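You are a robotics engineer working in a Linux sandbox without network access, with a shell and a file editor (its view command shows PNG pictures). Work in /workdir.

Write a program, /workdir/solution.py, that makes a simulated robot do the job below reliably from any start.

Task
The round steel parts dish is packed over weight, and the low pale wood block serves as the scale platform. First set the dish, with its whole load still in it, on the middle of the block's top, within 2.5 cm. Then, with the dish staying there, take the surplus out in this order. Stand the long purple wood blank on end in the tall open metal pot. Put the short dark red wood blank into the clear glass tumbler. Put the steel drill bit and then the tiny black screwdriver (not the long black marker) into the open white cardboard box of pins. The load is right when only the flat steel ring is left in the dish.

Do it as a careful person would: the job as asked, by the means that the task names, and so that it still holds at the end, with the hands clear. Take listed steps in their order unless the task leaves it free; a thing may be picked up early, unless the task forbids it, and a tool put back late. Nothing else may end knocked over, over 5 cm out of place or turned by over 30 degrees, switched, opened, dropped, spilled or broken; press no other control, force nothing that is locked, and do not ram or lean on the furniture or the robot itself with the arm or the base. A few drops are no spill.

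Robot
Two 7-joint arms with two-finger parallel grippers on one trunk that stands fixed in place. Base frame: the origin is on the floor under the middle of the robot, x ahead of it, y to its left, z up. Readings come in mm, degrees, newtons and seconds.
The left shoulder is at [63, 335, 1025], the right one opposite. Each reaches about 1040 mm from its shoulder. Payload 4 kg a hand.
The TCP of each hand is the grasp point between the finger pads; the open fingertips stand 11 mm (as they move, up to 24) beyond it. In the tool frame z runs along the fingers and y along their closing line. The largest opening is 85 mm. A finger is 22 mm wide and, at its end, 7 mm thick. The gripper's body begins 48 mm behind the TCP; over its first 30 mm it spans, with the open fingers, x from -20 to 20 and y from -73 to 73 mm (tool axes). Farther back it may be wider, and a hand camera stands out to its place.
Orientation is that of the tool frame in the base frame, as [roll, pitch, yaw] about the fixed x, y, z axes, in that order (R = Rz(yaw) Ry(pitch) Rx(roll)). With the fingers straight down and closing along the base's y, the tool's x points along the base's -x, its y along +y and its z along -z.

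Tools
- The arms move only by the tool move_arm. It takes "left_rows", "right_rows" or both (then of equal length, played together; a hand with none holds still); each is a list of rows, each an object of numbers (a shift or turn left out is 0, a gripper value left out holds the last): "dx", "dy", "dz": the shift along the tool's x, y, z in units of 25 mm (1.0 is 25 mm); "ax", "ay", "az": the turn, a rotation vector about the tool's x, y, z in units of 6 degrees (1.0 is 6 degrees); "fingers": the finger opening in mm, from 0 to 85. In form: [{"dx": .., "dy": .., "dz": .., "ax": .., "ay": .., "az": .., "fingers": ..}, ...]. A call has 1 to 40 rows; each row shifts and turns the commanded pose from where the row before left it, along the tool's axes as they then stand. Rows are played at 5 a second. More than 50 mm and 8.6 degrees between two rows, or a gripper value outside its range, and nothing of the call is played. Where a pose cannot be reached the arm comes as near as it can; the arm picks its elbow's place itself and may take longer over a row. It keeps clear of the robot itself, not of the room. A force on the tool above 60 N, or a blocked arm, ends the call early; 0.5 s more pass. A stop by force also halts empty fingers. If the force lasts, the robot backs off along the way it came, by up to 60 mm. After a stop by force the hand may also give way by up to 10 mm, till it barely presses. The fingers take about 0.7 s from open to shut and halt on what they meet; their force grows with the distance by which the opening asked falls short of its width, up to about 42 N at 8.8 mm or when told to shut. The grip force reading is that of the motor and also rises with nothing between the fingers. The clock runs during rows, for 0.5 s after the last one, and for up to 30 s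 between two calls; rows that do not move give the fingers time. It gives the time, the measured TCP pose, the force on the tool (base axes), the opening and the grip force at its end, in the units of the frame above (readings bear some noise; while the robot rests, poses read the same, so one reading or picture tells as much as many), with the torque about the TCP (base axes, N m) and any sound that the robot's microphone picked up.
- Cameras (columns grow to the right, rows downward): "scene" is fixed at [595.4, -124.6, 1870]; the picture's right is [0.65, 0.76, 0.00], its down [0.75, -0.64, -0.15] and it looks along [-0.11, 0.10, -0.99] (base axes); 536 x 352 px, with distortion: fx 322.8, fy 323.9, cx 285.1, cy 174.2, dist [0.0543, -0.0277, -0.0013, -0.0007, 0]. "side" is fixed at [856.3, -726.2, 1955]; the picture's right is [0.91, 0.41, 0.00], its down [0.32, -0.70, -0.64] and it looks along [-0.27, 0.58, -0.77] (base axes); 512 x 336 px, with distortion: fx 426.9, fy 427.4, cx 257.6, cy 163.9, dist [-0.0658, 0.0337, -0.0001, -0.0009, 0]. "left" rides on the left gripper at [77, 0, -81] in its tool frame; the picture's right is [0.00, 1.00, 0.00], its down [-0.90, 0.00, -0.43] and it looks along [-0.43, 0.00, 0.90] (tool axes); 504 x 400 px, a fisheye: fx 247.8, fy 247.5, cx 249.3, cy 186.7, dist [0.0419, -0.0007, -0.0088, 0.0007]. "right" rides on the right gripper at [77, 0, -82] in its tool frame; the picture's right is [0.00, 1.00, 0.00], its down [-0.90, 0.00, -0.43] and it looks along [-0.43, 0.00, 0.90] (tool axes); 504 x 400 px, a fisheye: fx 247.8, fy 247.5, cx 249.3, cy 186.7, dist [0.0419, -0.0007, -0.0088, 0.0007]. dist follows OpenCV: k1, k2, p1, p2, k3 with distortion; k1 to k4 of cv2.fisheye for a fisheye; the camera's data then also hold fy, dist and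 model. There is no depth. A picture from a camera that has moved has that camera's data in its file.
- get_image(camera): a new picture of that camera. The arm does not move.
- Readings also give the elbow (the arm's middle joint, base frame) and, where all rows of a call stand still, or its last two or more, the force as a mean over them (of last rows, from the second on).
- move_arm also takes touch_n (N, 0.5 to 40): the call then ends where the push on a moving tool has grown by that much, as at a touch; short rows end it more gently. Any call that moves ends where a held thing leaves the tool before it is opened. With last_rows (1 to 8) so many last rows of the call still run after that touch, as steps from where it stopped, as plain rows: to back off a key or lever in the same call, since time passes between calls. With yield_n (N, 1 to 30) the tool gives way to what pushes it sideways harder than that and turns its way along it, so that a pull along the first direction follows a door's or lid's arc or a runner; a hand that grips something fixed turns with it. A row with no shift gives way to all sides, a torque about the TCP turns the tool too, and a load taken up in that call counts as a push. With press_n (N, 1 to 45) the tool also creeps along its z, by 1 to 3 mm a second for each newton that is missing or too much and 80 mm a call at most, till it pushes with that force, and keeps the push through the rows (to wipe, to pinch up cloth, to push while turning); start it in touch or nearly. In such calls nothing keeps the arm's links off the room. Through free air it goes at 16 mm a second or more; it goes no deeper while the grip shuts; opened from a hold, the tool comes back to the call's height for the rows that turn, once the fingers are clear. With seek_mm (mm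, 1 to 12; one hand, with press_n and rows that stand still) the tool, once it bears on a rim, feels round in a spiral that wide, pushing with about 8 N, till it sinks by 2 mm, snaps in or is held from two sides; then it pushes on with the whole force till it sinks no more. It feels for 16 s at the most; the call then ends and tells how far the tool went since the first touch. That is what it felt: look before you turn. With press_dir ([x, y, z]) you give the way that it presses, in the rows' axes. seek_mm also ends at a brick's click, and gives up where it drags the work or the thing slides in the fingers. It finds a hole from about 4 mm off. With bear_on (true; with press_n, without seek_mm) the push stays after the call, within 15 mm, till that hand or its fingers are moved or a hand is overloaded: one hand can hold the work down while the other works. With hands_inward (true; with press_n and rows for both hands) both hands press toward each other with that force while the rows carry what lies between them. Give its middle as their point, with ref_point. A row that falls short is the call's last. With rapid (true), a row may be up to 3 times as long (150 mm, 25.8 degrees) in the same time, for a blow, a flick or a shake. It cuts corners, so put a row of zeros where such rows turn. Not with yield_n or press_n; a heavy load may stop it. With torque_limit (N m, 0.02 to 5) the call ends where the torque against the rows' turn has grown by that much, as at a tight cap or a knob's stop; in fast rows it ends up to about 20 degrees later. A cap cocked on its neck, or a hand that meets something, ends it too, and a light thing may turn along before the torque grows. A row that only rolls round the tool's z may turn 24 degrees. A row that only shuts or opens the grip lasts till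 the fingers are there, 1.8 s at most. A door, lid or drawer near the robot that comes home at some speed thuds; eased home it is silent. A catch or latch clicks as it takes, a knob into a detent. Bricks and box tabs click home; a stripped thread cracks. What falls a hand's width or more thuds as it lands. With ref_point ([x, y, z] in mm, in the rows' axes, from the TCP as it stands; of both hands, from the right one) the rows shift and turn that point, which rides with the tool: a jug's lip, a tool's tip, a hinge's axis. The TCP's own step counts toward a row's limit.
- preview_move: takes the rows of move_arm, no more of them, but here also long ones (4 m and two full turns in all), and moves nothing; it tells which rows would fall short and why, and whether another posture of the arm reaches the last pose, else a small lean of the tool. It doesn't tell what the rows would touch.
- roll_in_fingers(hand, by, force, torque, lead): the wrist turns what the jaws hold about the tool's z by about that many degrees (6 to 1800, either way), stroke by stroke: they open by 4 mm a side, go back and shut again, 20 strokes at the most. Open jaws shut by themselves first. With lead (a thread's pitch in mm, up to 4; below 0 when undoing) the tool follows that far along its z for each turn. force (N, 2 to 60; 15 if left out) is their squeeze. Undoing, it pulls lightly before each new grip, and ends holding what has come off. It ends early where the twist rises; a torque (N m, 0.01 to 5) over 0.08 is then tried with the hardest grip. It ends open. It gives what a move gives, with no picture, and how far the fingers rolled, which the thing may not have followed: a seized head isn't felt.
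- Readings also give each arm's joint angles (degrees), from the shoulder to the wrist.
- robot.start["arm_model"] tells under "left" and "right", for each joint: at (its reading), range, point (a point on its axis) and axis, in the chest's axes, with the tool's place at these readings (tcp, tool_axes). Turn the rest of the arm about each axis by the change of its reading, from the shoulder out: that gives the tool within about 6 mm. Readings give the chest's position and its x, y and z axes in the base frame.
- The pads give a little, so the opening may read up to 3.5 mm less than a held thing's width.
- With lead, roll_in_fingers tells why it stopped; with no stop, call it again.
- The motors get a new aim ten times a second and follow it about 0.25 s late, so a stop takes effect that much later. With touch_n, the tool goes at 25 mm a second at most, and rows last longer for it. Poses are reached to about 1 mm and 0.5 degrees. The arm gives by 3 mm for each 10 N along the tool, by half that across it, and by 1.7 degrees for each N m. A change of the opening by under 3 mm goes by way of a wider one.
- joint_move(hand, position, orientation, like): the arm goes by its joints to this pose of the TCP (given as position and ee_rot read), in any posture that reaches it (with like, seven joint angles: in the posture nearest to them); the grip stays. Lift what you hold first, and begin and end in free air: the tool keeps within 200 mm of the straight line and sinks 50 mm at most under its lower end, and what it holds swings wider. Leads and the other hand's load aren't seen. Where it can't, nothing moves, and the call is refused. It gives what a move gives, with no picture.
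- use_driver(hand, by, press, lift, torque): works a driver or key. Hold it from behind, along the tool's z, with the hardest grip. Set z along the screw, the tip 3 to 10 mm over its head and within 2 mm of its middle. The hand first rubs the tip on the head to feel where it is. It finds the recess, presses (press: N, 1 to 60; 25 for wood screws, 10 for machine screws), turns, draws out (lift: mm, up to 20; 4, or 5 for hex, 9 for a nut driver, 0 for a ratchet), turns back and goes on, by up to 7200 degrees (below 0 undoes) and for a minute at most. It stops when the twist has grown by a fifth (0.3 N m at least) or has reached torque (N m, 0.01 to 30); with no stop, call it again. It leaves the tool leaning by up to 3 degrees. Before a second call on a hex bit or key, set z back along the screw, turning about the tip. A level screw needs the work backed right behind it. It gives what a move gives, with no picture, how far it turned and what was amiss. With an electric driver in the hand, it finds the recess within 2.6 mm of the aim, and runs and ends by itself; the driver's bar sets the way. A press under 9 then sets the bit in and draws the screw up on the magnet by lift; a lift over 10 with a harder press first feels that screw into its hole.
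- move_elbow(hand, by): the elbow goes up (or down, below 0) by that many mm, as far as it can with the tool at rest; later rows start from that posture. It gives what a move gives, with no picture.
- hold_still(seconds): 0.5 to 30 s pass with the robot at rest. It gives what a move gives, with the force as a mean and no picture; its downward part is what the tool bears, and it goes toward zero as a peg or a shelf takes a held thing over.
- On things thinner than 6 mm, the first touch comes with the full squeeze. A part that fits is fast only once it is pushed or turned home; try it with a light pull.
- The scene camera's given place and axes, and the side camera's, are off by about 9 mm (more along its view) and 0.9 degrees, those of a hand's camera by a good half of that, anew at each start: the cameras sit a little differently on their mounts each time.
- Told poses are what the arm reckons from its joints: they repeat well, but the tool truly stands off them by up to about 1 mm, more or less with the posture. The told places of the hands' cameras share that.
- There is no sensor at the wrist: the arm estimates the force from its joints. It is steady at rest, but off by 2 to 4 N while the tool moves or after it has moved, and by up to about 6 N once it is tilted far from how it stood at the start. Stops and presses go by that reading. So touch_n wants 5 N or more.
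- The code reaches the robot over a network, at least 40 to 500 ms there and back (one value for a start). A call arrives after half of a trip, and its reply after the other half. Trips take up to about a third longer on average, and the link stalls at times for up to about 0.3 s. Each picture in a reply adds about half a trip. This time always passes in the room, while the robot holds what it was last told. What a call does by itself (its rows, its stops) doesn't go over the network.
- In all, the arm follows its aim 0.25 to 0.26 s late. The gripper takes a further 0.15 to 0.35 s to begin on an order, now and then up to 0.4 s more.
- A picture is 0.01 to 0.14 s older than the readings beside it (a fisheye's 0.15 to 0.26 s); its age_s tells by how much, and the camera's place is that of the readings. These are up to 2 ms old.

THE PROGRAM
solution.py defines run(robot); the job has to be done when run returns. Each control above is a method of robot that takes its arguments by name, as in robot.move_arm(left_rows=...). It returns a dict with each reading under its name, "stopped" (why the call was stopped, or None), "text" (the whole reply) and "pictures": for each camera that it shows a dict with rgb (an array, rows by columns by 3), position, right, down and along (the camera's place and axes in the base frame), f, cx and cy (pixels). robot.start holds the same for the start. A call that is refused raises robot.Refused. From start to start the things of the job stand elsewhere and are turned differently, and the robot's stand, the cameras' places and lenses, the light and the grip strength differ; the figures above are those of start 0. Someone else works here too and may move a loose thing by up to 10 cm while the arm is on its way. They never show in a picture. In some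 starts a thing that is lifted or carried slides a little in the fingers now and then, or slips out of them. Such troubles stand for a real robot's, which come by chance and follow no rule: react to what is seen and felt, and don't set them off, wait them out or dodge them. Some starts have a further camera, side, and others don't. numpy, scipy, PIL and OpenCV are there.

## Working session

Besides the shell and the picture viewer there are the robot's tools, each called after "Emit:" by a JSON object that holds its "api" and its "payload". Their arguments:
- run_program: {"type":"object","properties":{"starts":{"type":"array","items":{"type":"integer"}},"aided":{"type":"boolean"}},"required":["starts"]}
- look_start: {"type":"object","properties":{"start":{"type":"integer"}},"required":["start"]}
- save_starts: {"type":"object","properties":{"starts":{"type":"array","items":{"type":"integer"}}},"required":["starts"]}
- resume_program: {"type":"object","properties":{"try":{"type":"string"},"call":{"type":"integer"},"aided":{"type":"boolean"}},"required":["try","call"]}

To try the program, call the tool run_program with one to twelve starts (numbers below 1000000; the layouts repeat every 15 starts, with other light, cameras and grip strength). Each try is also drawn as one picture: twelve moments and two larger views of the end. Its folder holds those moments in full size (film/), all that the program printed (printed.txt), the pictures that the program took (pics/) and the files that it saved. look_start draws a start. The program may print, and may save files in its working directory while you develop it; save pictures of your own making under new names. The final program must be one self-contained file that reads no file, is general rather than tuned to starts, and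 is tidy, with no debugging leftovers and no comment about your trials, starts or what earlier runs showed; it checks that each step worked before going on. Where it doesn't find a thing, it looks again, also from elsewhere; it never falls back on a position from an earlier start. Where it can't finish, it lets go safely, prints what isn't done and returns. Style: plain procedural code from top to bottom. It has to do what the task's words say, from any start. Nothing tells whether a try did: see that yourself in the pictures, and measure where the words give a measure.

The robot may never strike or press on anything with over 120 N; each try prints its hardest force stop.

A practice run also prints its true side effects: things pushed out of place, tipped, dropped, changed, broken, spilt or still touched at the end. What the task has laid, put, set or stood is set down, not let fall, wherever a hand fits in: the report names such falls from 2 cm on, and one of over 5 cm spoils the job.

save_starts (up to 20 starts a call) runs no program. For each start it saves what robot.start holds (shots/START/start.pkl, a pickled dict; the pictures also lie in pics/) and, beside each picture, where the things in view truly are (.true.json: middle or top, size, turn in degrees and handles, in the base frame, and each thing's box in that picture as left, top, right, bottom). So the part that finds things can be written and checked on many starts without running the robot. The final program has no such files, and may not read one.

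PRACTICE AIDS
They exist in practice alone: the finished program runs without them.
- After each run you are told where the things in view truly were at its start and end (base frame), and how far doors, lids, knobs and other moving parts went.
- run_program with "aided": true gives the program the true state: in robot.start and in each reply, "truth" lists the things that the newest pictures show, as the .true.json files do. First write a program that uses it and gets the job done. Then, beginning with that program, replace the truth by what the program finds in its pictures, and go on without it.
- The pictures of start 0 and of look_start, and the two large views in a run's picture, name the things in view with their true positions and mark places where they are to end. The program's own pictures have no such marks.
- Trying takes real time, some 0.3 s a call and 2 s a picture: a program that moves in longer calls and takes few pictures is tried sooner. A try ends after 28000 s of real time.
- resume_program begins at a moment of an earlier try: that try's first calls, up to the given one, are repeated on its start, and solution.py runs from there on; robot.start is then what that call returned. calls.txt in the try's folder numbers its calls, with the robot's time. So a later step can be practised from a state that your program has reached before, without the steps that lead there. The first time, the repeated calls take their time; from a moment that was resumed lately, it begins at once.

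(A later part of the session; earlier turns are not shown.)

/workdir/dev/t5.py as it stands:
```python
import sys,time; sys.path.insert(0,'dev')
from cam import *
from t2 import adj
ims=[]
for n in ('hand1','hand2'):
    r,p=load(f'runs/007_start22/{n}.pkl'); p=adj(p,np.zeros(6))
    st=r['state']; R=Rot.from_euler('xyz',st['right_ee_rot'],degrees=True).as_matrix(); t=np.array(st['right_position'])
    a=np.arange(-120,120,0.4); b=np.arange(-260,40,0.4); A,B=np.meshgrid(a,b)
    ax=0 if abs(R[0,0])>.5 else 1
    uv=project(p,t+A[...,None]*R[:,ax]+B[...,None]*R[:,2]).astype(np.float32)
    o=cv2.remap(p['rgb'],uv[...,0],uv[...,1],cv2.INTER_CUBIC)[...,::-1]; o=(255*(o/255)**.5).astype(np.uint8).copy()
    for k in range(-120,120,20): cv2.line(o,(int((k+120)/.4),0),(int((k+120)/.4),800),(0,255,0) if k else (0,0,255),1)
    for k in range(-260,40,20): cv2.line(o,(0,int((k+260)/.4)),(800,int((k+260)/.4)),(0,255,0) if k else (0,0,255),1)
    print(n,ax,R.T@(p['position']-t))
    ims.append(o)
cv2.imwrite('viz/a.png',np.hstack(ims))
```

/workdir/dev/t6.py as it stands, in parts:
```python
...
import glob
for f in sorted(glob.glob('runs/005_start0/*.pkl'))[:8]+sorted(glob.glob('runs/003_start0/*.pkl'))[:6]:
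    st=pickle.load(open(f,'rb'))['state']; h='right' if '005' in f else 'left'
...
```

Emit:
{"api": "run_program", "payload": {"starts": [22,23,24,25,26,27,28,29,30], "aided": true}}

```text
start 22: the program ran to its end; ended at 36 s after 39 calls; force stops 0; side effects: none; picture: runs/007_start22/film.png
truly, at the start (base frame, mm): steel parts dish middle [662.0, 170.0, 921.0], turned -90.0 degrees; low wood block middle [526.0, -83.0, 922.0], turned 114.0 degrees; purple wood blank middle [662.0, 169.0, 936.0], turned -90.0 degrees; tin pot middle [914.0, -12.0, 950.0], turned 90.0 degrees; red hardwood blank middle [692.0, 177.0, 924.0], turned -91.0 degrees; tumbler middle [699.0, -202.0, 946.0], turned 159.0 degrees; 20 mm Forstner bit middle [656.0, 148.0, 922.0], turned -109.0 degrees; box of panel pins middle [633.0, -8.0, 926.0], turned 92.0 degrees; mini screwdriver middle [662.0, 207.0, 918.0], turned -87.0 degrees; opener plate middle [662.0, 170.0, 915.0], turned -91.0 degrees
truly, at the end (base frame, mm): steel parts dish middle [662.0, 170.0, 921.0], turned -90.0 degrees; low wood block middle [526.0, -83.0, 922.0], turned 114.0 degrees; purple wood blank middle [662.0, 169.0, 936.0], turned -90.0 degrees; tin pot middle [914.0, -12.0, 950.0], turned 90.0 degrees; red hardwood blank middle [692.0, 177.0, 924.0], turned -91.0 degrees; tumbler middle [699.0, -202.0, 946.0], turned 159.0 degrees; 20 mm Forstner bit middle [656.0, 148.0, 922.0], turned -109.0 degrees; box of panel pins middle [633.0, -8.0, 926.0], turned 92.0 degrees; mini screwdriver middle [662.0, 207.0, 918.0], turned -87.0 degrees; opener plate middle [662.0, 170.0, 915.0], turned -91.0 degrees; wax tin lid middle [632.0, 400.0, 931.0], turned -90.0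 degrees; wax tin middle [632.0, 400.0, 916.0], turned -90.0 degrees; battery charger middle [842.0, -270.0, 920.0], turned -90.0 degrees; black marker cap middle [582.0, -424.0, 907.0], turned -167.0 degrees

start 23: the program ran to its end; ended at 28 s after 31 calls; force stops 0; side effects: none; picture: runs/007_start23/film.png
truly, at the start (base frame, mm): steel parts dish middle [662.0, 170.0, 921.0], turned -90.0 degrees; low wood block middle [566.0, -111.0, 922.0], turned -107.0 degrees; purple wood blank middle [662.0, 169.0, 936.0], turned -90.0 degrees; tin pot middle [908.0, 221.0, 950.0], turned -105.0 degrees; red hardwood blank middle [692.0, 177.0, 924.0], turned -91.0 degrees; tumbler middle [699.0, -124.0, 946.0], turned 21.0 degrees; 20 mm Forstner bit middle [656.0, 148.0, 922.0], turned -109.0 degrees; box of panel pins middle [570.0, 25.0, 926.0], turned 167.0 degrees; mini screwdriver middle [662.0, 207.0, 918.0], turned -87.0 degrees; wax tin lid middle [632.0, 400.0, 931.0], turned -90.0 degrees; opener plate middle [662.0, 170.0, 915.0], turned -91.0 degrees; wax tin middle [632.0, 400.0, 916.0], turned -90.0 degrees
truly, at the end (base frame, mm): steel parts dish middle [662.0, 170.0, 921.0], turned -90.0 degrees; low wood block middle [566.0, -111.0, 922.0], turned -107.0 degrees; purple wood blank middle [662.0, 169.0, 936.0], turned -90.0 degrees; tin pot middle [908.0, 221.0, 950.0], turned -105.0 degrees; red hardwood blank middle [692.0, 177.0, 924.0], turned -91.0 degrees; tumbler middle [699.0, -124.0, 946.0], turned 21.0 degrees; 20 mm Forstner bit middle [656.0, 148.0, 922.0], turned -109.0 degrees; box of panel pins middle [570.0, 25.0, 926.0], turned 167.0 degrees; mini screwdriver middle [662.0, 207.0, 918.0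], turned -87.0 degrees; battery charger middle [842.0, -270.0, 920.0], turned -90.0 degrees; wax tin lid middle [632.0, 400.0, 931.0], turned -90.0 degrees; black marker cap middle [582.0, -424.0, 907.0], turned -167.0 degrees; wax tin middle [632.0, 400.0, 916.0], turned -90.0 degrees; opener plate middle [662.0, 170.0, 915.0], turned -91.0 degrees; black marker middle [596.0, -483.0, 906.0], turned -167.0 degrees; cotton rag middle [645.0, 608.0, 901.0], its own corners [[532.0, 697.0, 901.0], [554.0, 501.0, 901.0], [751.0, 522.0, 901.0], [730.0, 718.0, 901.0]], 100% lying open

start 24: the program ran to its end; ended at 29 s after 31 calls; force stops 0; side effects: none; picture: runs/007_start24/film.png
truly, at the start (base frame, mm): steel parts dish middle [662.0, 170.0, 921.0], turned -90.0 degrees; low wood block middle [692.0, -94.0, 922.0], turned 69.0 degrees; purple wood blank middle [662.0, 169.0, 936.0], turned -90.0 degrees; tin pot middle [821.0, 21.0, 950.0], turned -17.0 degrees; red hardwood blank middle [692.0, 177.0, 924.0], turned -91.0 degrees; tumbler middle [692.0, -444.0, 946.0], turned -17.0 degrees; 20 mm Forstner bit middle [656.0, 148.0, 922.0], turned -109.0 degrees; box of panel pins middle [539.0, 13.0, 926.0], turned 131.0 degrees; mini screwdriver middle [662.0, 207.0, 918.0], turned -87.0 degrees; opener plate middle [662.0, 170.0, 915.0], turned -91.0 degrees
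truly, at the end (base frame, mm): steel parts dish middle [662.0, 170.0, 921.0], turned -90.0 degrees; low wood block middle [692.0, -94.0, 922.0], turned 69.0 degrees; purple wood blank middle [662.0, 169.0, 936.0], turned -90.0 degrees; tin pot middle [821.0, 21.0, 950.0], turned -17.0 degrees; red hardwood blank middle [692.0, 177.0, 924.0], turned -91.0 degrees; tumbler middle [692.0, -444.0, 946.0], turned -17.0 degrees; 20 mm Forstner bit middle [656.0, 148.0, 922.0], turned -109.0 degrees; box of panel pins middle [539.0, 13.0, 926.0], turned 131.0 degrees; mini screwdriver middle [662.0, 207.0, 918.0], turned -87.0 degrees; black marker cap middle [582.0, -424.0, 907.0], turned -167.0 degrees; black marker middle [596.0, -483.0, 906.0], turned -167.0 degrees; battery charger middle [842.0, -270.0, 920.0], turned -90.0 degrees; wax tin lid middle [632.0, 400.0, 931.0], turned -90.0 degrees; top tool unit drawer middle [709.0, -360.0, 779.0], slid to 0.0 (shut 0.0, open 475.0); wax tin middle [632.0, 400.0, 916.0], turned -90.0 degrees; battery charger cord middle [1006.0, -433.0, 928.0]
truly, parts that move: top tool unit drawer slides from 0 (shut) to 475 (open) mm: 0 at the start, 0 to 0 on the way, 0 at the end

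start 25: the program ran to its end; ended at 33 s after 31 calls; force stops 0; side effects: none; picture: runs/007_start25/film.png
truly, at the start (base frame, mm): steel parts dish middle [662.0, 170.0, 921.0], turned -90.0 degrees; low wood block middle [681.0, -183.0, 922.0], turned -96.0 degrees; purple wood blank middle [662.0, 169.0, 936.0], turned -90.0 degrees; tin pot middle [778.0, -89.0, 950.0], turned 93.0 degrees; red hardwood blank middle [692.0, 177.0, 924.0], turned -91.0 degrees; tumbler middle [702.0, -363.0, 946.0], turned 147.0 degrees; 20 mm Forstner bit middle [656.0, 148.0, 922.0], turned -109.0 degrees; box of panel pins middle [547.0, 7.0, 926.0], turned 155.0 degrees; mini screwdriver middle [662.0, 207.0, 918.0], turned -87.0 degrees
truly, at the end (base frame, mm): steel parts dish middle [662.0, 170.0, 921.0], turned -90.0 degrees; low wood block middle [681.0, -183.0, 922.0], turned -96.0 degrees; purple wood blank middle [662.0, 169.0, 936.0], turned -90.0 degrees; tin pot middle [778.0, -89.0, 950.0], turned 93.0 degrees; red hardwood blank middle [692.0, 177.0, 924.0], turned -91.0 degrees; tumbler middle [702.0, -363.0, 946.0], turned 147.0 degrees; 20 mm Forstner bit middle [656.0, 148.0, 922.0], turned -109.0 degrees; box of panel pins middle [547.0, 7.0, 926.0], turned 155.0 degrees; mini screwdriver middle [662.0, 207.0, 918.0], turned -87.0 degrees; black marker cap middle [582.0, -424.0, 907.0], turned -167.0 degrees; black marker middle [596.0, -483.0, 906.0], turned -167.0 degrees; battery charger middle [842.0, -270.0, 920.0], turned -90.0 degrees; wax tin lid middle [632.0, 400.0, 931.0], turned -90.0 degrees; wax tin middle [632.0, 400.0, 916.0], turned -90.0 degrees; battery charger cord middle [1006.0, -433.0,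 928.0]; cotton rag middle [645.0, 608.0, 901.0], its own corners [[532.0, 697.0, 901.0], [554.0, 501.0, 901.0], [751.0, 522.0, 901.0], [730.0, 718.0, 901.0]], 100% lying open

start 26: the program ran to its end; ended at 34 s after 31 calls; force stops 0; side effects: none; picture: runs/007_start26/film.png
truly, at the start (base frame, mm): steel parts dish middle [612.0, 170.0, 921.0], turned -90.0 degrees; low wood block middle [567.0, -301.0, 922.0], turned -51.0 degrees; purple wood blank middle [612.0, 169.0, 936.0], turned -90.0 degrees; tin pot middle [884.0, 30.0, 950.0], turned -35.0 degrees; red hardwood blank middle [642.0, 177.0, 924.0], turned -91.0 degrees; tumbler middle [687.0, -83.0, 946.0], turned 64.0 degrees; 20 mm Forstner bit middle [606.0, 148.0, 922.0], turned -109.0 degrees; box of panel pins middle [529.0, -149.0, 926.0], turned -130.0 degrees; mini screwdriver middle [612.0, 207.0, 918.0], turned -87.0 degrees; opener plate middle [612.0, 170.0, 915.0], turned -91.0 degrees; wax tin lid middle [582.0, 400.0, 931.0], turned -90.0 degrees; wax tin middle [582.0, 400.0, 916.0], turned -90.0 degrees; black marker cap middle [532.0, -424.0, 907.0], turned -167.0 degrees
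truly, at the end (base frame, mm): steel parts dish middle [612.0, 170.0, 921.0], turned -90.0 degrees; low wood block middle [567.0, -301.0, 922.0], turned -51.0 degrees; purple wood blank middle [612.0, 169.0, 936.0], turned -90.0 degrees; tin pot middle [884.0, 30.0, 950.0], turned -35.0 degrees; red hardwood blank middle [642.0, 177.0, 924.0], turned -91.0 degrees; tumbler middle [687.0, -83.0, 946.0], turned 64.0 degrees; 20 mm Forstner bit middle [606.0, 148.0, 922.0], turned -109.0 degrees; box of panel pins middle [529.0, -149.0, 926.0], turned -130.0 degrees; mini screwdriver middle [612.0, 207.0, 918.0], turned -87.0 degrees; battery charger middle [792.0, -270.0, 920.0], turned -90.0 degrees; wax tin lid middle [582.0, 400.0, 931.0], turned -90.0 degrees; wax tin middle [582.0, 400.0, 916.0], turned -90.0 degrees; opener plate middle [612.0, 170.0, 915.0], turned -91.0 degrees; black marker cap middle [532.0, -424.0, 907.0], turned -167.0 degrees; cotton rag middle [595.0, 608.0, 901.0], its own corners [[482.0, 697.0, 901.0], [504.0, 501.0, 901.0], [701.0, 522.0, 901.0], [680.0, 718.0, 901.0]], 100% lying open; primer tin middle [884.0, -10.0, 1469.0], turned -105.0 degrees

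start 27: the program ran to its end; ended at 34 s after 31 calls; force stops 0; side effects: none; picture: runs/007_start27/film.png
truly, at the start (base frame, mm): steel parts dish middle [612.0, 120.0, 921.0], turned -90.0 degrees; low wood block middle [468.0, -333.0, 922.0], turned -36.0 degrees; purple wood blank middle [612.0, 119.0, 936.0], turned -90.0 degrees; tin pot middle [684.0, -171.0, 950.0], turned 34.0 degrees; red hardwood blank middle [642.0, 127.0, 924.0], turned -91.0 degrees; tumbler middle [556.0, -202.0, 946.0], turned -18.0 degrees; 20 mm Forstner bit middle [606.0, 98.0, 922.0], turned -109.0 degrees; box of panel pins middle [524.0, -80.0, 926.0], turned 153.0 degrees; mini screwdriver middle [612.0, 157.0, 918.0], turned -87.0 degrees; opener plate middle [612.0, 120.0, 915.0], turned -91.0 degrees; wax tin lid middle [582.0, 350.0, 931.0], turned -90.0 degrees; wax tin middle [582.0, 350.0, 916.0], turned -90.0 degrees
truly, at the end (base frame, mm): steel parts dish middle [612.0, 120.0, 921.0], turned -90.0 degrees; low wood block middle [468.0, -333.0, 922.0], turned -36.0 degrees; purple wood blank middle [612.0, 119.0, 936.0], turned -90.0 degrees; tin pot middle [684.0, -171.0, 950.0], turned 34.0 degrees; red hardwood blank middle [642.0, 127.0, 924.0], turned -91.0 degrees; tumbler middle [556.0, -202.0, 946.0], turned -18.0 degrees; 20 mm Forstner bit middle [606.0, 98.0, 922.0], turned -109.0 degrees; box of panel pins middle [524.0, -80.0, 926.0], turned 153.0 degrees; mini screwdriver middle [612.0, 157.0, 918.0], turned -87.0 degrees; wax tin lid middle [582.0, 350.0, 931.0], turned -90.0 degrees; black marker cap middle [532.0, -474.0, 907.0], turned -167.0 degrees; wax tin middle [582.0, 350.0, 916.0], turned -90.0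 degrees; battery charger middle [792.0, -320.0, 920.0], turned -90.0 degrees; cotton rag middle [595.0, 558.0, 901.0], its own corners [[482.0, 647.0, 901.0], [504.0, 451.0, 901.0], [701.0, 472.0, 901.0], [680.0, 668.0, 901.0]], 100% lying open; black marker middle [546.0, -532.0, 906.0], turned -167.0 degrees; opener plate middle [612.0, 120.0, 915.0], turned -91.0 degrees

start 28: the program ran to its end; ended at 39 s after 31 calls; force stops 0; side effects: none; picture: runs/007_start28/film.png
truly, at the start (base frame, mm): steel parts dish middle [712.0, 170.0, 921.0], turned -90.0 degrees; low wood block middle [608.0, -133.0, 922.0], turned -81.0 degrees; purple wood blank middle [712.0, 169.0, 936.0], turned -90.0 degrees; tin pot middle [864.0, 90.0, 950.0], turned 24.0 degrees; red hardwood blank middle [742.0, 177.0, 924.0], turned -91.0 degrees; tumbler middle [754.0, -420.0, 946.0], turned 151.0 degrees; 20 mm Forstner bit middle [706.0, 148.0, 922.0], turned -109.0 degrees; box of panel pins middle [771.0, -80.0, 926.0], turned 149.0 degrees; mini screwdriver middle [712.0, 207.0, 918.0], turned -87.0 degrees
truly, at the end (base frame, mm): steel parts dish middle [712.0, 170.0, 921.0], turned -90.0 degrees; low wood block middle [608.0, -133.0, 922.0], turned -81.0 degrees; purple wood blank middle [712.0, 169.0, 936.0], turned -90.0 degrees; tin pot middle [864.0, 90.0, 950.0], turned 24.0 degrees; red hardwood blank middle [742.0, 177.0, 924.0], turned -91.0 degrees; tumbler middle [754.0, -420.0, 946.0], turned 151.0 degrees; 20 mm Forstner bit middle [706.0, 148.0, 922.0], turned -109.0 degrees; box of panel pins middle [771.0, -80.0, 926.0], turned 149.0 degrees; mini screwdriver middle [712.0, 207.0, 918.0], turned -87.0 degrees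; black marker cap middle [632.0, -424.0, 907.0], turned -167.0 degrees; black marker middle [646.0, -483.0, 906.0], turned -167.0 degrees; battery charger middle [892.0, -270.0, 920.0], turned -90.0 degrees; top tool unit drawer middle [759.0, -360.0, 779.0], slid to 0.0 (shut 0.0, open 475.0); wax tin lid middle [682.0, 400.0, 931.0], turned -90.0 degrees; wax tin middle [682.0, 400.0, 916.0], turned -90.0 degrees; battery charger cord middle [1056.0, -433.0, 928.0]
truly, parts that move: top tool unit drawer slides from 0 (shut) to 475 (open) mm: 0 at the start, 0 to 0 on the way, 0 at the end

start 29: the program ran to its end; ended at 30 s after 31 calls; force stops 0; side effects: none; picture: runs/007_start29/film.png
truly, at the start (base frame, mm): steel parts dish middle [612.0, 170.0, 921.0], turned -90.0 degrees; low wood block middle [662.0, -244.0, 922.0], turned -100.0 degrees; purple wood blank middle [612.0, 169.0, 936.0], turned -90.0 degrees; tin pot middle [745.0, -4.0, 950.0], turned 106.0 degrees; red hardwood blank middle [642.0, 177.0, 924.0], turned -91.0 degrees; tumbler middle [480.0, -264.0, 946.0], turned -90.0 degrees; 20 mm Forstner bit middle [606.0, 148.0, 922.0], turned -109.0 degrees; box of panel pins middle [608.0, 7.0, 926.0], turned 133.0 degrees; mini screwdriver middle [612.0, 207.0, 918.0], turned -87.0 degrees; black marker cap middle [532.0, -424.0, 907.0], turned -167.0 degrees; opener plate middle [612.0, 170.0, 915.0], turned -91.0 degrees
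truly, at the end (base frame, mm): steel parts dish middle [612.0, 170.0, 921.0], turned -90.0 degrees; low wood block middle [662.0, -244.0, 922.0], turned -100.0 degrees; purple wood blank middle [612.0, 169.0, 936.0], turned -90.0 degrees; tin pot middle [745.0, -4.0, 950.0], turned 106.0 degrees; red hardwood blank middle [642.0, 177.0, 924.0], turned -91.0 degrees; tumbler middle [480.0, -264.0, 946.0], turned -90.0 degrees; 20 mm Forstner bit middle [606.0, 148.0, 922.0], turned -109.0 degrees; box of panel pins middle [608.0, 7.0, 926.0], turned 133.0 degrees; mini screwdriver middle [612.0, 207.0, 918.0], turned -87.0 degrees; black marker cap middle [532.0, -424.0, 907.0], turned -167.0 degrees; wax tin lid middle [582.0, 400.0, 931.0], turned -90.0 degrees; black marker middle [546.0, -482.0, 906.0], turned -167.0 degrees; wax tin middle [582.0, 400.0, 916.0], turned -90.0 degrees; cotton rag middle [595.0, 608.0, 901.0], its own corners [[482.0, 697.0, 901.0], [504.0, 501.0, 901.0], [701.0, 522.0, 901.0], [680.0, 718.0, 901.0]], 100% lying open; battery charger middle [792.0, -270.0, 920.0], turned -90.0 degrees; opener plate middle [612.0, 170.0, 915.0], turned -91.0 degrees

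start 30: the program ran to its end; ended at 30 s after 31 calls; force stops 0; side effects: none; picture: runs/007_start30/film.png
truly, at the start (base frame, mm): steel parts dish middle [662.0, 170.0, 921.0], turned -90.0 degrees; low wood block middle [526.0, -184.0, 922.0], turned 122.0 degrees; purple wood blank middle [662.0, 169.0, 936.0], turned -90.0 degrees; tin pot middle [666.0, -72.0, 950.0], turned 108.0 degrees; red hardwood blank middle [692.0, 177.0, 924.0], turned -91.0 degrees; tumbler middle [538.0, -325.0, 946.0], turned 100.0 degrees; 20 mm Forstner bit middle [656.0, 148.0, 922.0], turned -109.0 degrees; box of panel pins middle [508.0, 47.0, 926.0], turned -102.0 degrees; mini screwdriver middle [662.0, 207.0, 918.0], turned -87.0 degrees; opener plate middle [662.0, 170.0, 915.0], turned -91.0 degrees
truly, at the end (base frame, mm): steel parts dish middle [662.0, 170.0, 921.0], turned -90.0 degrees; low wood block middle [526.0, -184.0, 922.0], turned 122.0 degrees; purple wood blank middle [662.0, 169.0, 936.0], turned -90.0 degrees; tin pot middle [666.0, -72.0, 950.0], turned 108.0 degrees; red hardwood blank middle [692.0, 177.0, 924.0], turned -91.0 degrees; tumbler middle [538.0, -325.0, 946.0], turned 100.0 degrees; 20 mm Forstner bit middle [656.0, 148.0, 922.0], turned -109.0 degrees; box of panel pins middle [508.0, 47.0, 926.0], turned -102.0 degrees; mini screwdriver middle [662.0, 207.0, 918.0], turned -87.0 degrees; black marker cap middle [582.0, -424.0, 907.0], turned -167.0 degrees; black marker middle [596.0, -483.0, 906.0], turned -167.0 degrees; wax tin lid middle [632.0, 400.0, 931.0], turned -90.0 degrees; wax tin middle [632.0, 400.0, 916.0], turned -90.0 degrees; battery charger middle [842.0, -270.0, 920.0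], turned -90.0 degrees; cotton rag middle [645.0, 608.0, 901.0], its own corners [[532.0, 697.0, 901.0], [554.0, 501.0, 901.0], [751.0, 522.0, 901.0], [730.0, 718.0, 901.0]], 100% lying open; opener plate middle [662.0, 170.0, 915.0], turned -91.0 degrees
```

```bash
cd /workdir; grep -h MOVED runs/*/log.txt; sed -i "s#for n in 'lm':#for n in ('hand1','hand2'):#; s#runs/005_start0#runs/007_start22#; s#np.array(\[-6.8,-1,-.5,0,0,0\])#np.zeros(6)#; s#0\.3#0.4#g; s#/\.3#/.4#g; s#-180#-260#g; s#k+180#k+260#g" dev/t5.py; python3 dev/t5.py
```

```text
hand1 0 [  -2.44356636 -333.72861805 -139.85452612]
hand2 1 [ 333.09956456    0.91557259 -143.86223207]
```

View /workdir/viz/a.png

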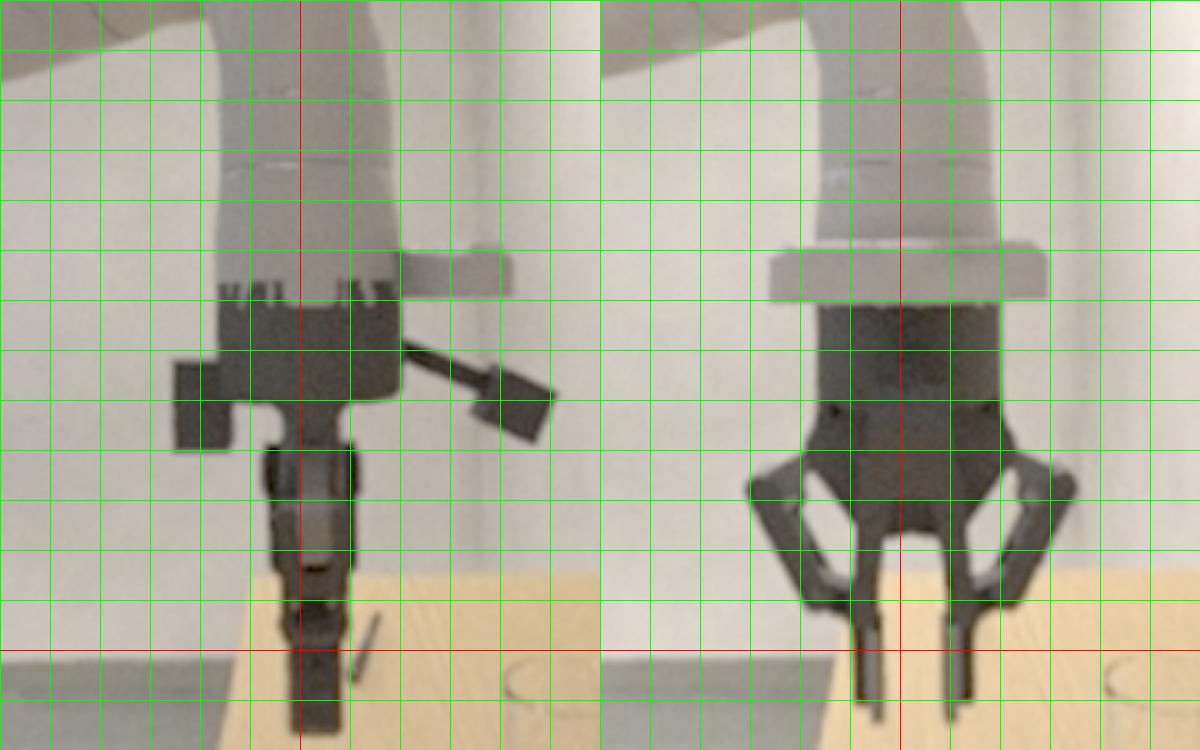

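```bash
cd /workdir && ls && ls src dev runs && cat src/a_head.py src/b_geom.py src/c_move.py
```

```text
dev
pics
runs
shots
solution.py
src
start0
viz
dev:
cal0.npy
cam.py
collect.py
dump.py
lib0.py
mont.py
sheet.py
sheet2.py
t1.py
t2.py
t3.py
t4.py
t5.py
t6.py

runs:
002_start0
003_start0
004_start0
005_start0
006_start16
006_start17
006_start18
006_start19
006_start20
006_start21
007_start22
007_start23
007_start24
007_start25
007_start26
007_start27
007_start28
007_start29
007_start30

src:
a_head.py
b_geom.py
c_move.py
"""Sets the loaded parts dish on the wood block, then sorts its surplus into pot, tumbler and pin box.

Lengths are in mm and angles in degrees, in the robot's base frame. A pose is a 4 x 4 matrix, and most
helpers take whole stacks of poses. The dict `cell` holds the robot, its readings and what has been seen.
"""
import cv2
import numpy as np
from scipy.spatial.transform import Rotation

HANDS = ("right", "left")
UP = np.array([0.0, 0.0, 1.0])


# ---------------------------------------------------------------- geometry

def unit(v):
    return v / (np.linalg.norm(v, axis=-1, keepdims=True) + 1e-9)


def dot(a, b):
    return np.sum(a * b, axis=-1)


def vec(x=0.0, y=0.0, z=0.0):
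    return np.stack(np.broadcast_arrays(x, y, z), -1).astype(float)


def grid(*values):
    """Every combination of the values, one flat array for each."""
    return [g.ravel() for g in np.meshgrid(*values, indexing="ij")]


def shift(v):
    pose = np.tile(np.eye(4), np.shape(v)[:-1] + (1, 1))
    pose[..., :3, 3] = v
    return pose


def spin(rotation_vector):
    v = np.asarray(rotation_vector, float)
    pose = shift(v * 0)
    pose[..., :3, :3] = Rotation.from_rotvec(v.reshape(-1, 3), degrees=True).as_matrix().reshape(v.shape + (3,))
    return pose


def place_of(pose):
    return pose[..., :3, 3]


def heading(v):
    return np.degrees(np.arctan2(v[..., 1], v[..., 0]))


def apply(pose, points):
    return points @ np.swapaxes(pose[..., :3, :3], -1, -2) + pose[..., None, :3, 3]


def turn_between(a, b):
    return Rotation.from_matrix(a[:3, :3].T @ b[:3, :3]).as_rotvec(degrees=True)


def pointing(azimuth, tilt, roll=0.0):
    """Tool leaning by tilt from straight down towards azimuth; at roll 0 its camera is on the upper side."""
    return spin(vec(z=azimuth)) @ spin(vec(y=-np.asarray(tilt))) @ spin(vec(x=180)) @ spin(vec(z=roll))


def line(a, b, step, turn=8.0):
    """Evenly spaced poses after a, up to b."""
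    rotation, way = turn_between(a, b), place_of(b) - place_of(a)
    count = max(1, int(np.ceil(max(np.linalg.norm(way) / step, np.linalg.norm(rotation) / turn))))
    part = np.arange(1, count + 1)[:, None] / count
    return shift(way * part) @ a @ spin(rotation * part)


# ---------------------------------------------------------------- reach

def angle_about(a, b, axis):
    return np.degrees(np.arctan2(dot(np.cross(a, b), axis), dot(a, b)))


def posture(cell, hand, poses):
    """Easiest elbow-up joint angles for each pose, and their strain (infinite when out of reach)."""
    model = cell["arms"][hand]
    points = np.array(model["point"] + [model["tcp"]]) + cell["now"]["chest position"]
    upper, fore, tool = np.linalg.norm(np.diff(points[1::2], axis=0), axis=1)
    side = 1.0 if hand == "left" else -1.0
    along, across = poses[..., None, :3, 2], poses[..., None, :3, 1]
    reach = place_of(poses)[..., None, :] - tool * along - points[1]
    span = np.linalg.norm(reach, axis=-1, keepdims=True)
    swivel = np.tile([-40.0, -20.0, 0.0, 20.0, 40.0], 2)
    branch = np.repeat([1.0, -1.0], 5)
    level = unit(np.cross(UP, reach))
    hinge = level * np.cos(np.radians(swivel))[:, None] + np.cross(unit(reach), level) * np.sin(np.radians(swivel))[:, None]
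    cosine = np.clip((upper ** 2 + span ** 2 - fore ** 2) / (2 * upper * span), -1, 1)
    arm = unit(reach) * cosine + np.cross(unit(reach), hinge) * np.sqrt(1 - cosine ** 2)
    forearm = unit(reach - upper * arm)
    wrist = unit(np.cross(forearm, along)) * branch[:, None]
    ahead = np.where(dot(arm, reach * [1, 1, 0]) < 0, -1.0, 1.0)[..., None]
    shoulder = unit(np.cross(UP, arm)) * ahead
    joints = np.stack([side * angle_about(vec(y=1), shoulder, -UP), angle_about(UP, arm, shoulder),
                       side * angle_about(shoulder, hinge, arm), angle_about(arm, forearm, hinge),
                       side * angle_about(hinge, wrist, forearm), angle_about(forearm, along, wrist),
                       side * angle_about(-wrist, across, along)], -1)
    limits = np.array(model["range"])
    spare = np.minimum(joints - limits[:, 0], limits[:, 1] - joints) - [0, 0, 0, 10, 0, 0, 0] * (joints < 60)
    spare = spare[..., 3:] / [1.0, 2.0, 0.7, 2.0]
    strain = np.sum(np.clip(1 - spare / 35, 0, None) ** 2, -1) * 4 + (swivel / 45) ** 2 + (joints[..., 4] / 130) ** 2
    strain += np.clip(1 - np.abs(joints[..., 5]) / 20, 0, None) + (branch < 0) * 0.5
    elbow_out = side * (points[1][1] + upper * arm[..., 1])
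    strain[(spare.min(-1) < 6) | (elbow_out > 560)] = np.inf
    best = strain.argmin(-1)[..., None]
    return np.take_along_axis(joints, best[..., None], -2)[..., 0, :], np.take_along_axis(strain, best, -1)[..., 0]


# ---------------------------------------------------------------- moving

def act(cell, control, **arguments):
    reply = getattr(cell["robot"], control)(**arguments)
    cell["now"].update(reply)
    return reply


def tool(cell, hand):
    pose = shift(np.array(cell["now"][hand + "_position"], float))
    pose[:3, :3] = Rotation.from_euler("xyz", cell["now"][hand + "_ee_rot"], degrees=True).as_matrix()
    return pose


def opening(cell, hand):
    return cell["now"][hand + "_gripper_width"]


def rows_for(start, poses):
    rows = []
    for pose in poses:
        values = np.r_[(place_of(pose) - place_of(start)) @ start[:3, :3] / 25, turn_between(start, pose) / 6]
        rows.append(dict(zip(("dx", "dy", "dz", "ax", "ay", "az"), values.tolist())))
        start = pose
    return rows


def follow(cell, hand, poses, fingers=None, touch=None):
    """Moves through the poses; gives the reason if the move was cut short."""
    options = {} if touch is None else {"touch_n": touch}
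    for first in range(0, len(poses), 40):
        rows = rows_for(poses[first - 1] if first else tool(cell, hand), poses[first:first + 40])
        if fingers is not None:
            rows[0]["fingers"] = float(fingers)
        stopped = act(cell, "move_arm", **{hand + "_rows": rows}, **options)["stopped"]
        if stopped:
            return stopped
    return None


def reachable(cell, hand, poses):
    picked = poses[::-1][::len(poses) // 40 + 1][::-1]
    try:
        reply = cell["robot"].preview_move(**{hand + "_rows": rows_for(tool(cell, hand), picked)})
    except cell["robot"].Refused:
        return False
    return "fall short" not in reply["text"]


def swing(cell, hand, goal):
    """Goes to the goal by the joints, into the easiest posture."""
    act(cell, "joint_move", hand=hand, position=place_of(goal).tolist(), like=posture(cell, hand, goal)[0].tolist(),
        orientation=Rotation.from_matrix(goal[:3, :3]).as_euler("xyz", degrees=True).tolist())


def unwind_wrists(cell):
    """Rolls both tools half round, so that their cameras are on the far side."""
    rows = {}
    for hand in HANDS:
        sign = 1.0 if hand == "left" else -1.0
        rows[hand + "_rows"] = [{"az": -sign * cell["now"][hand + "_joint angles"][6] / 48, "fingers": 85.0}] * 8
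    act(cell, "move_arm", **rows)
```

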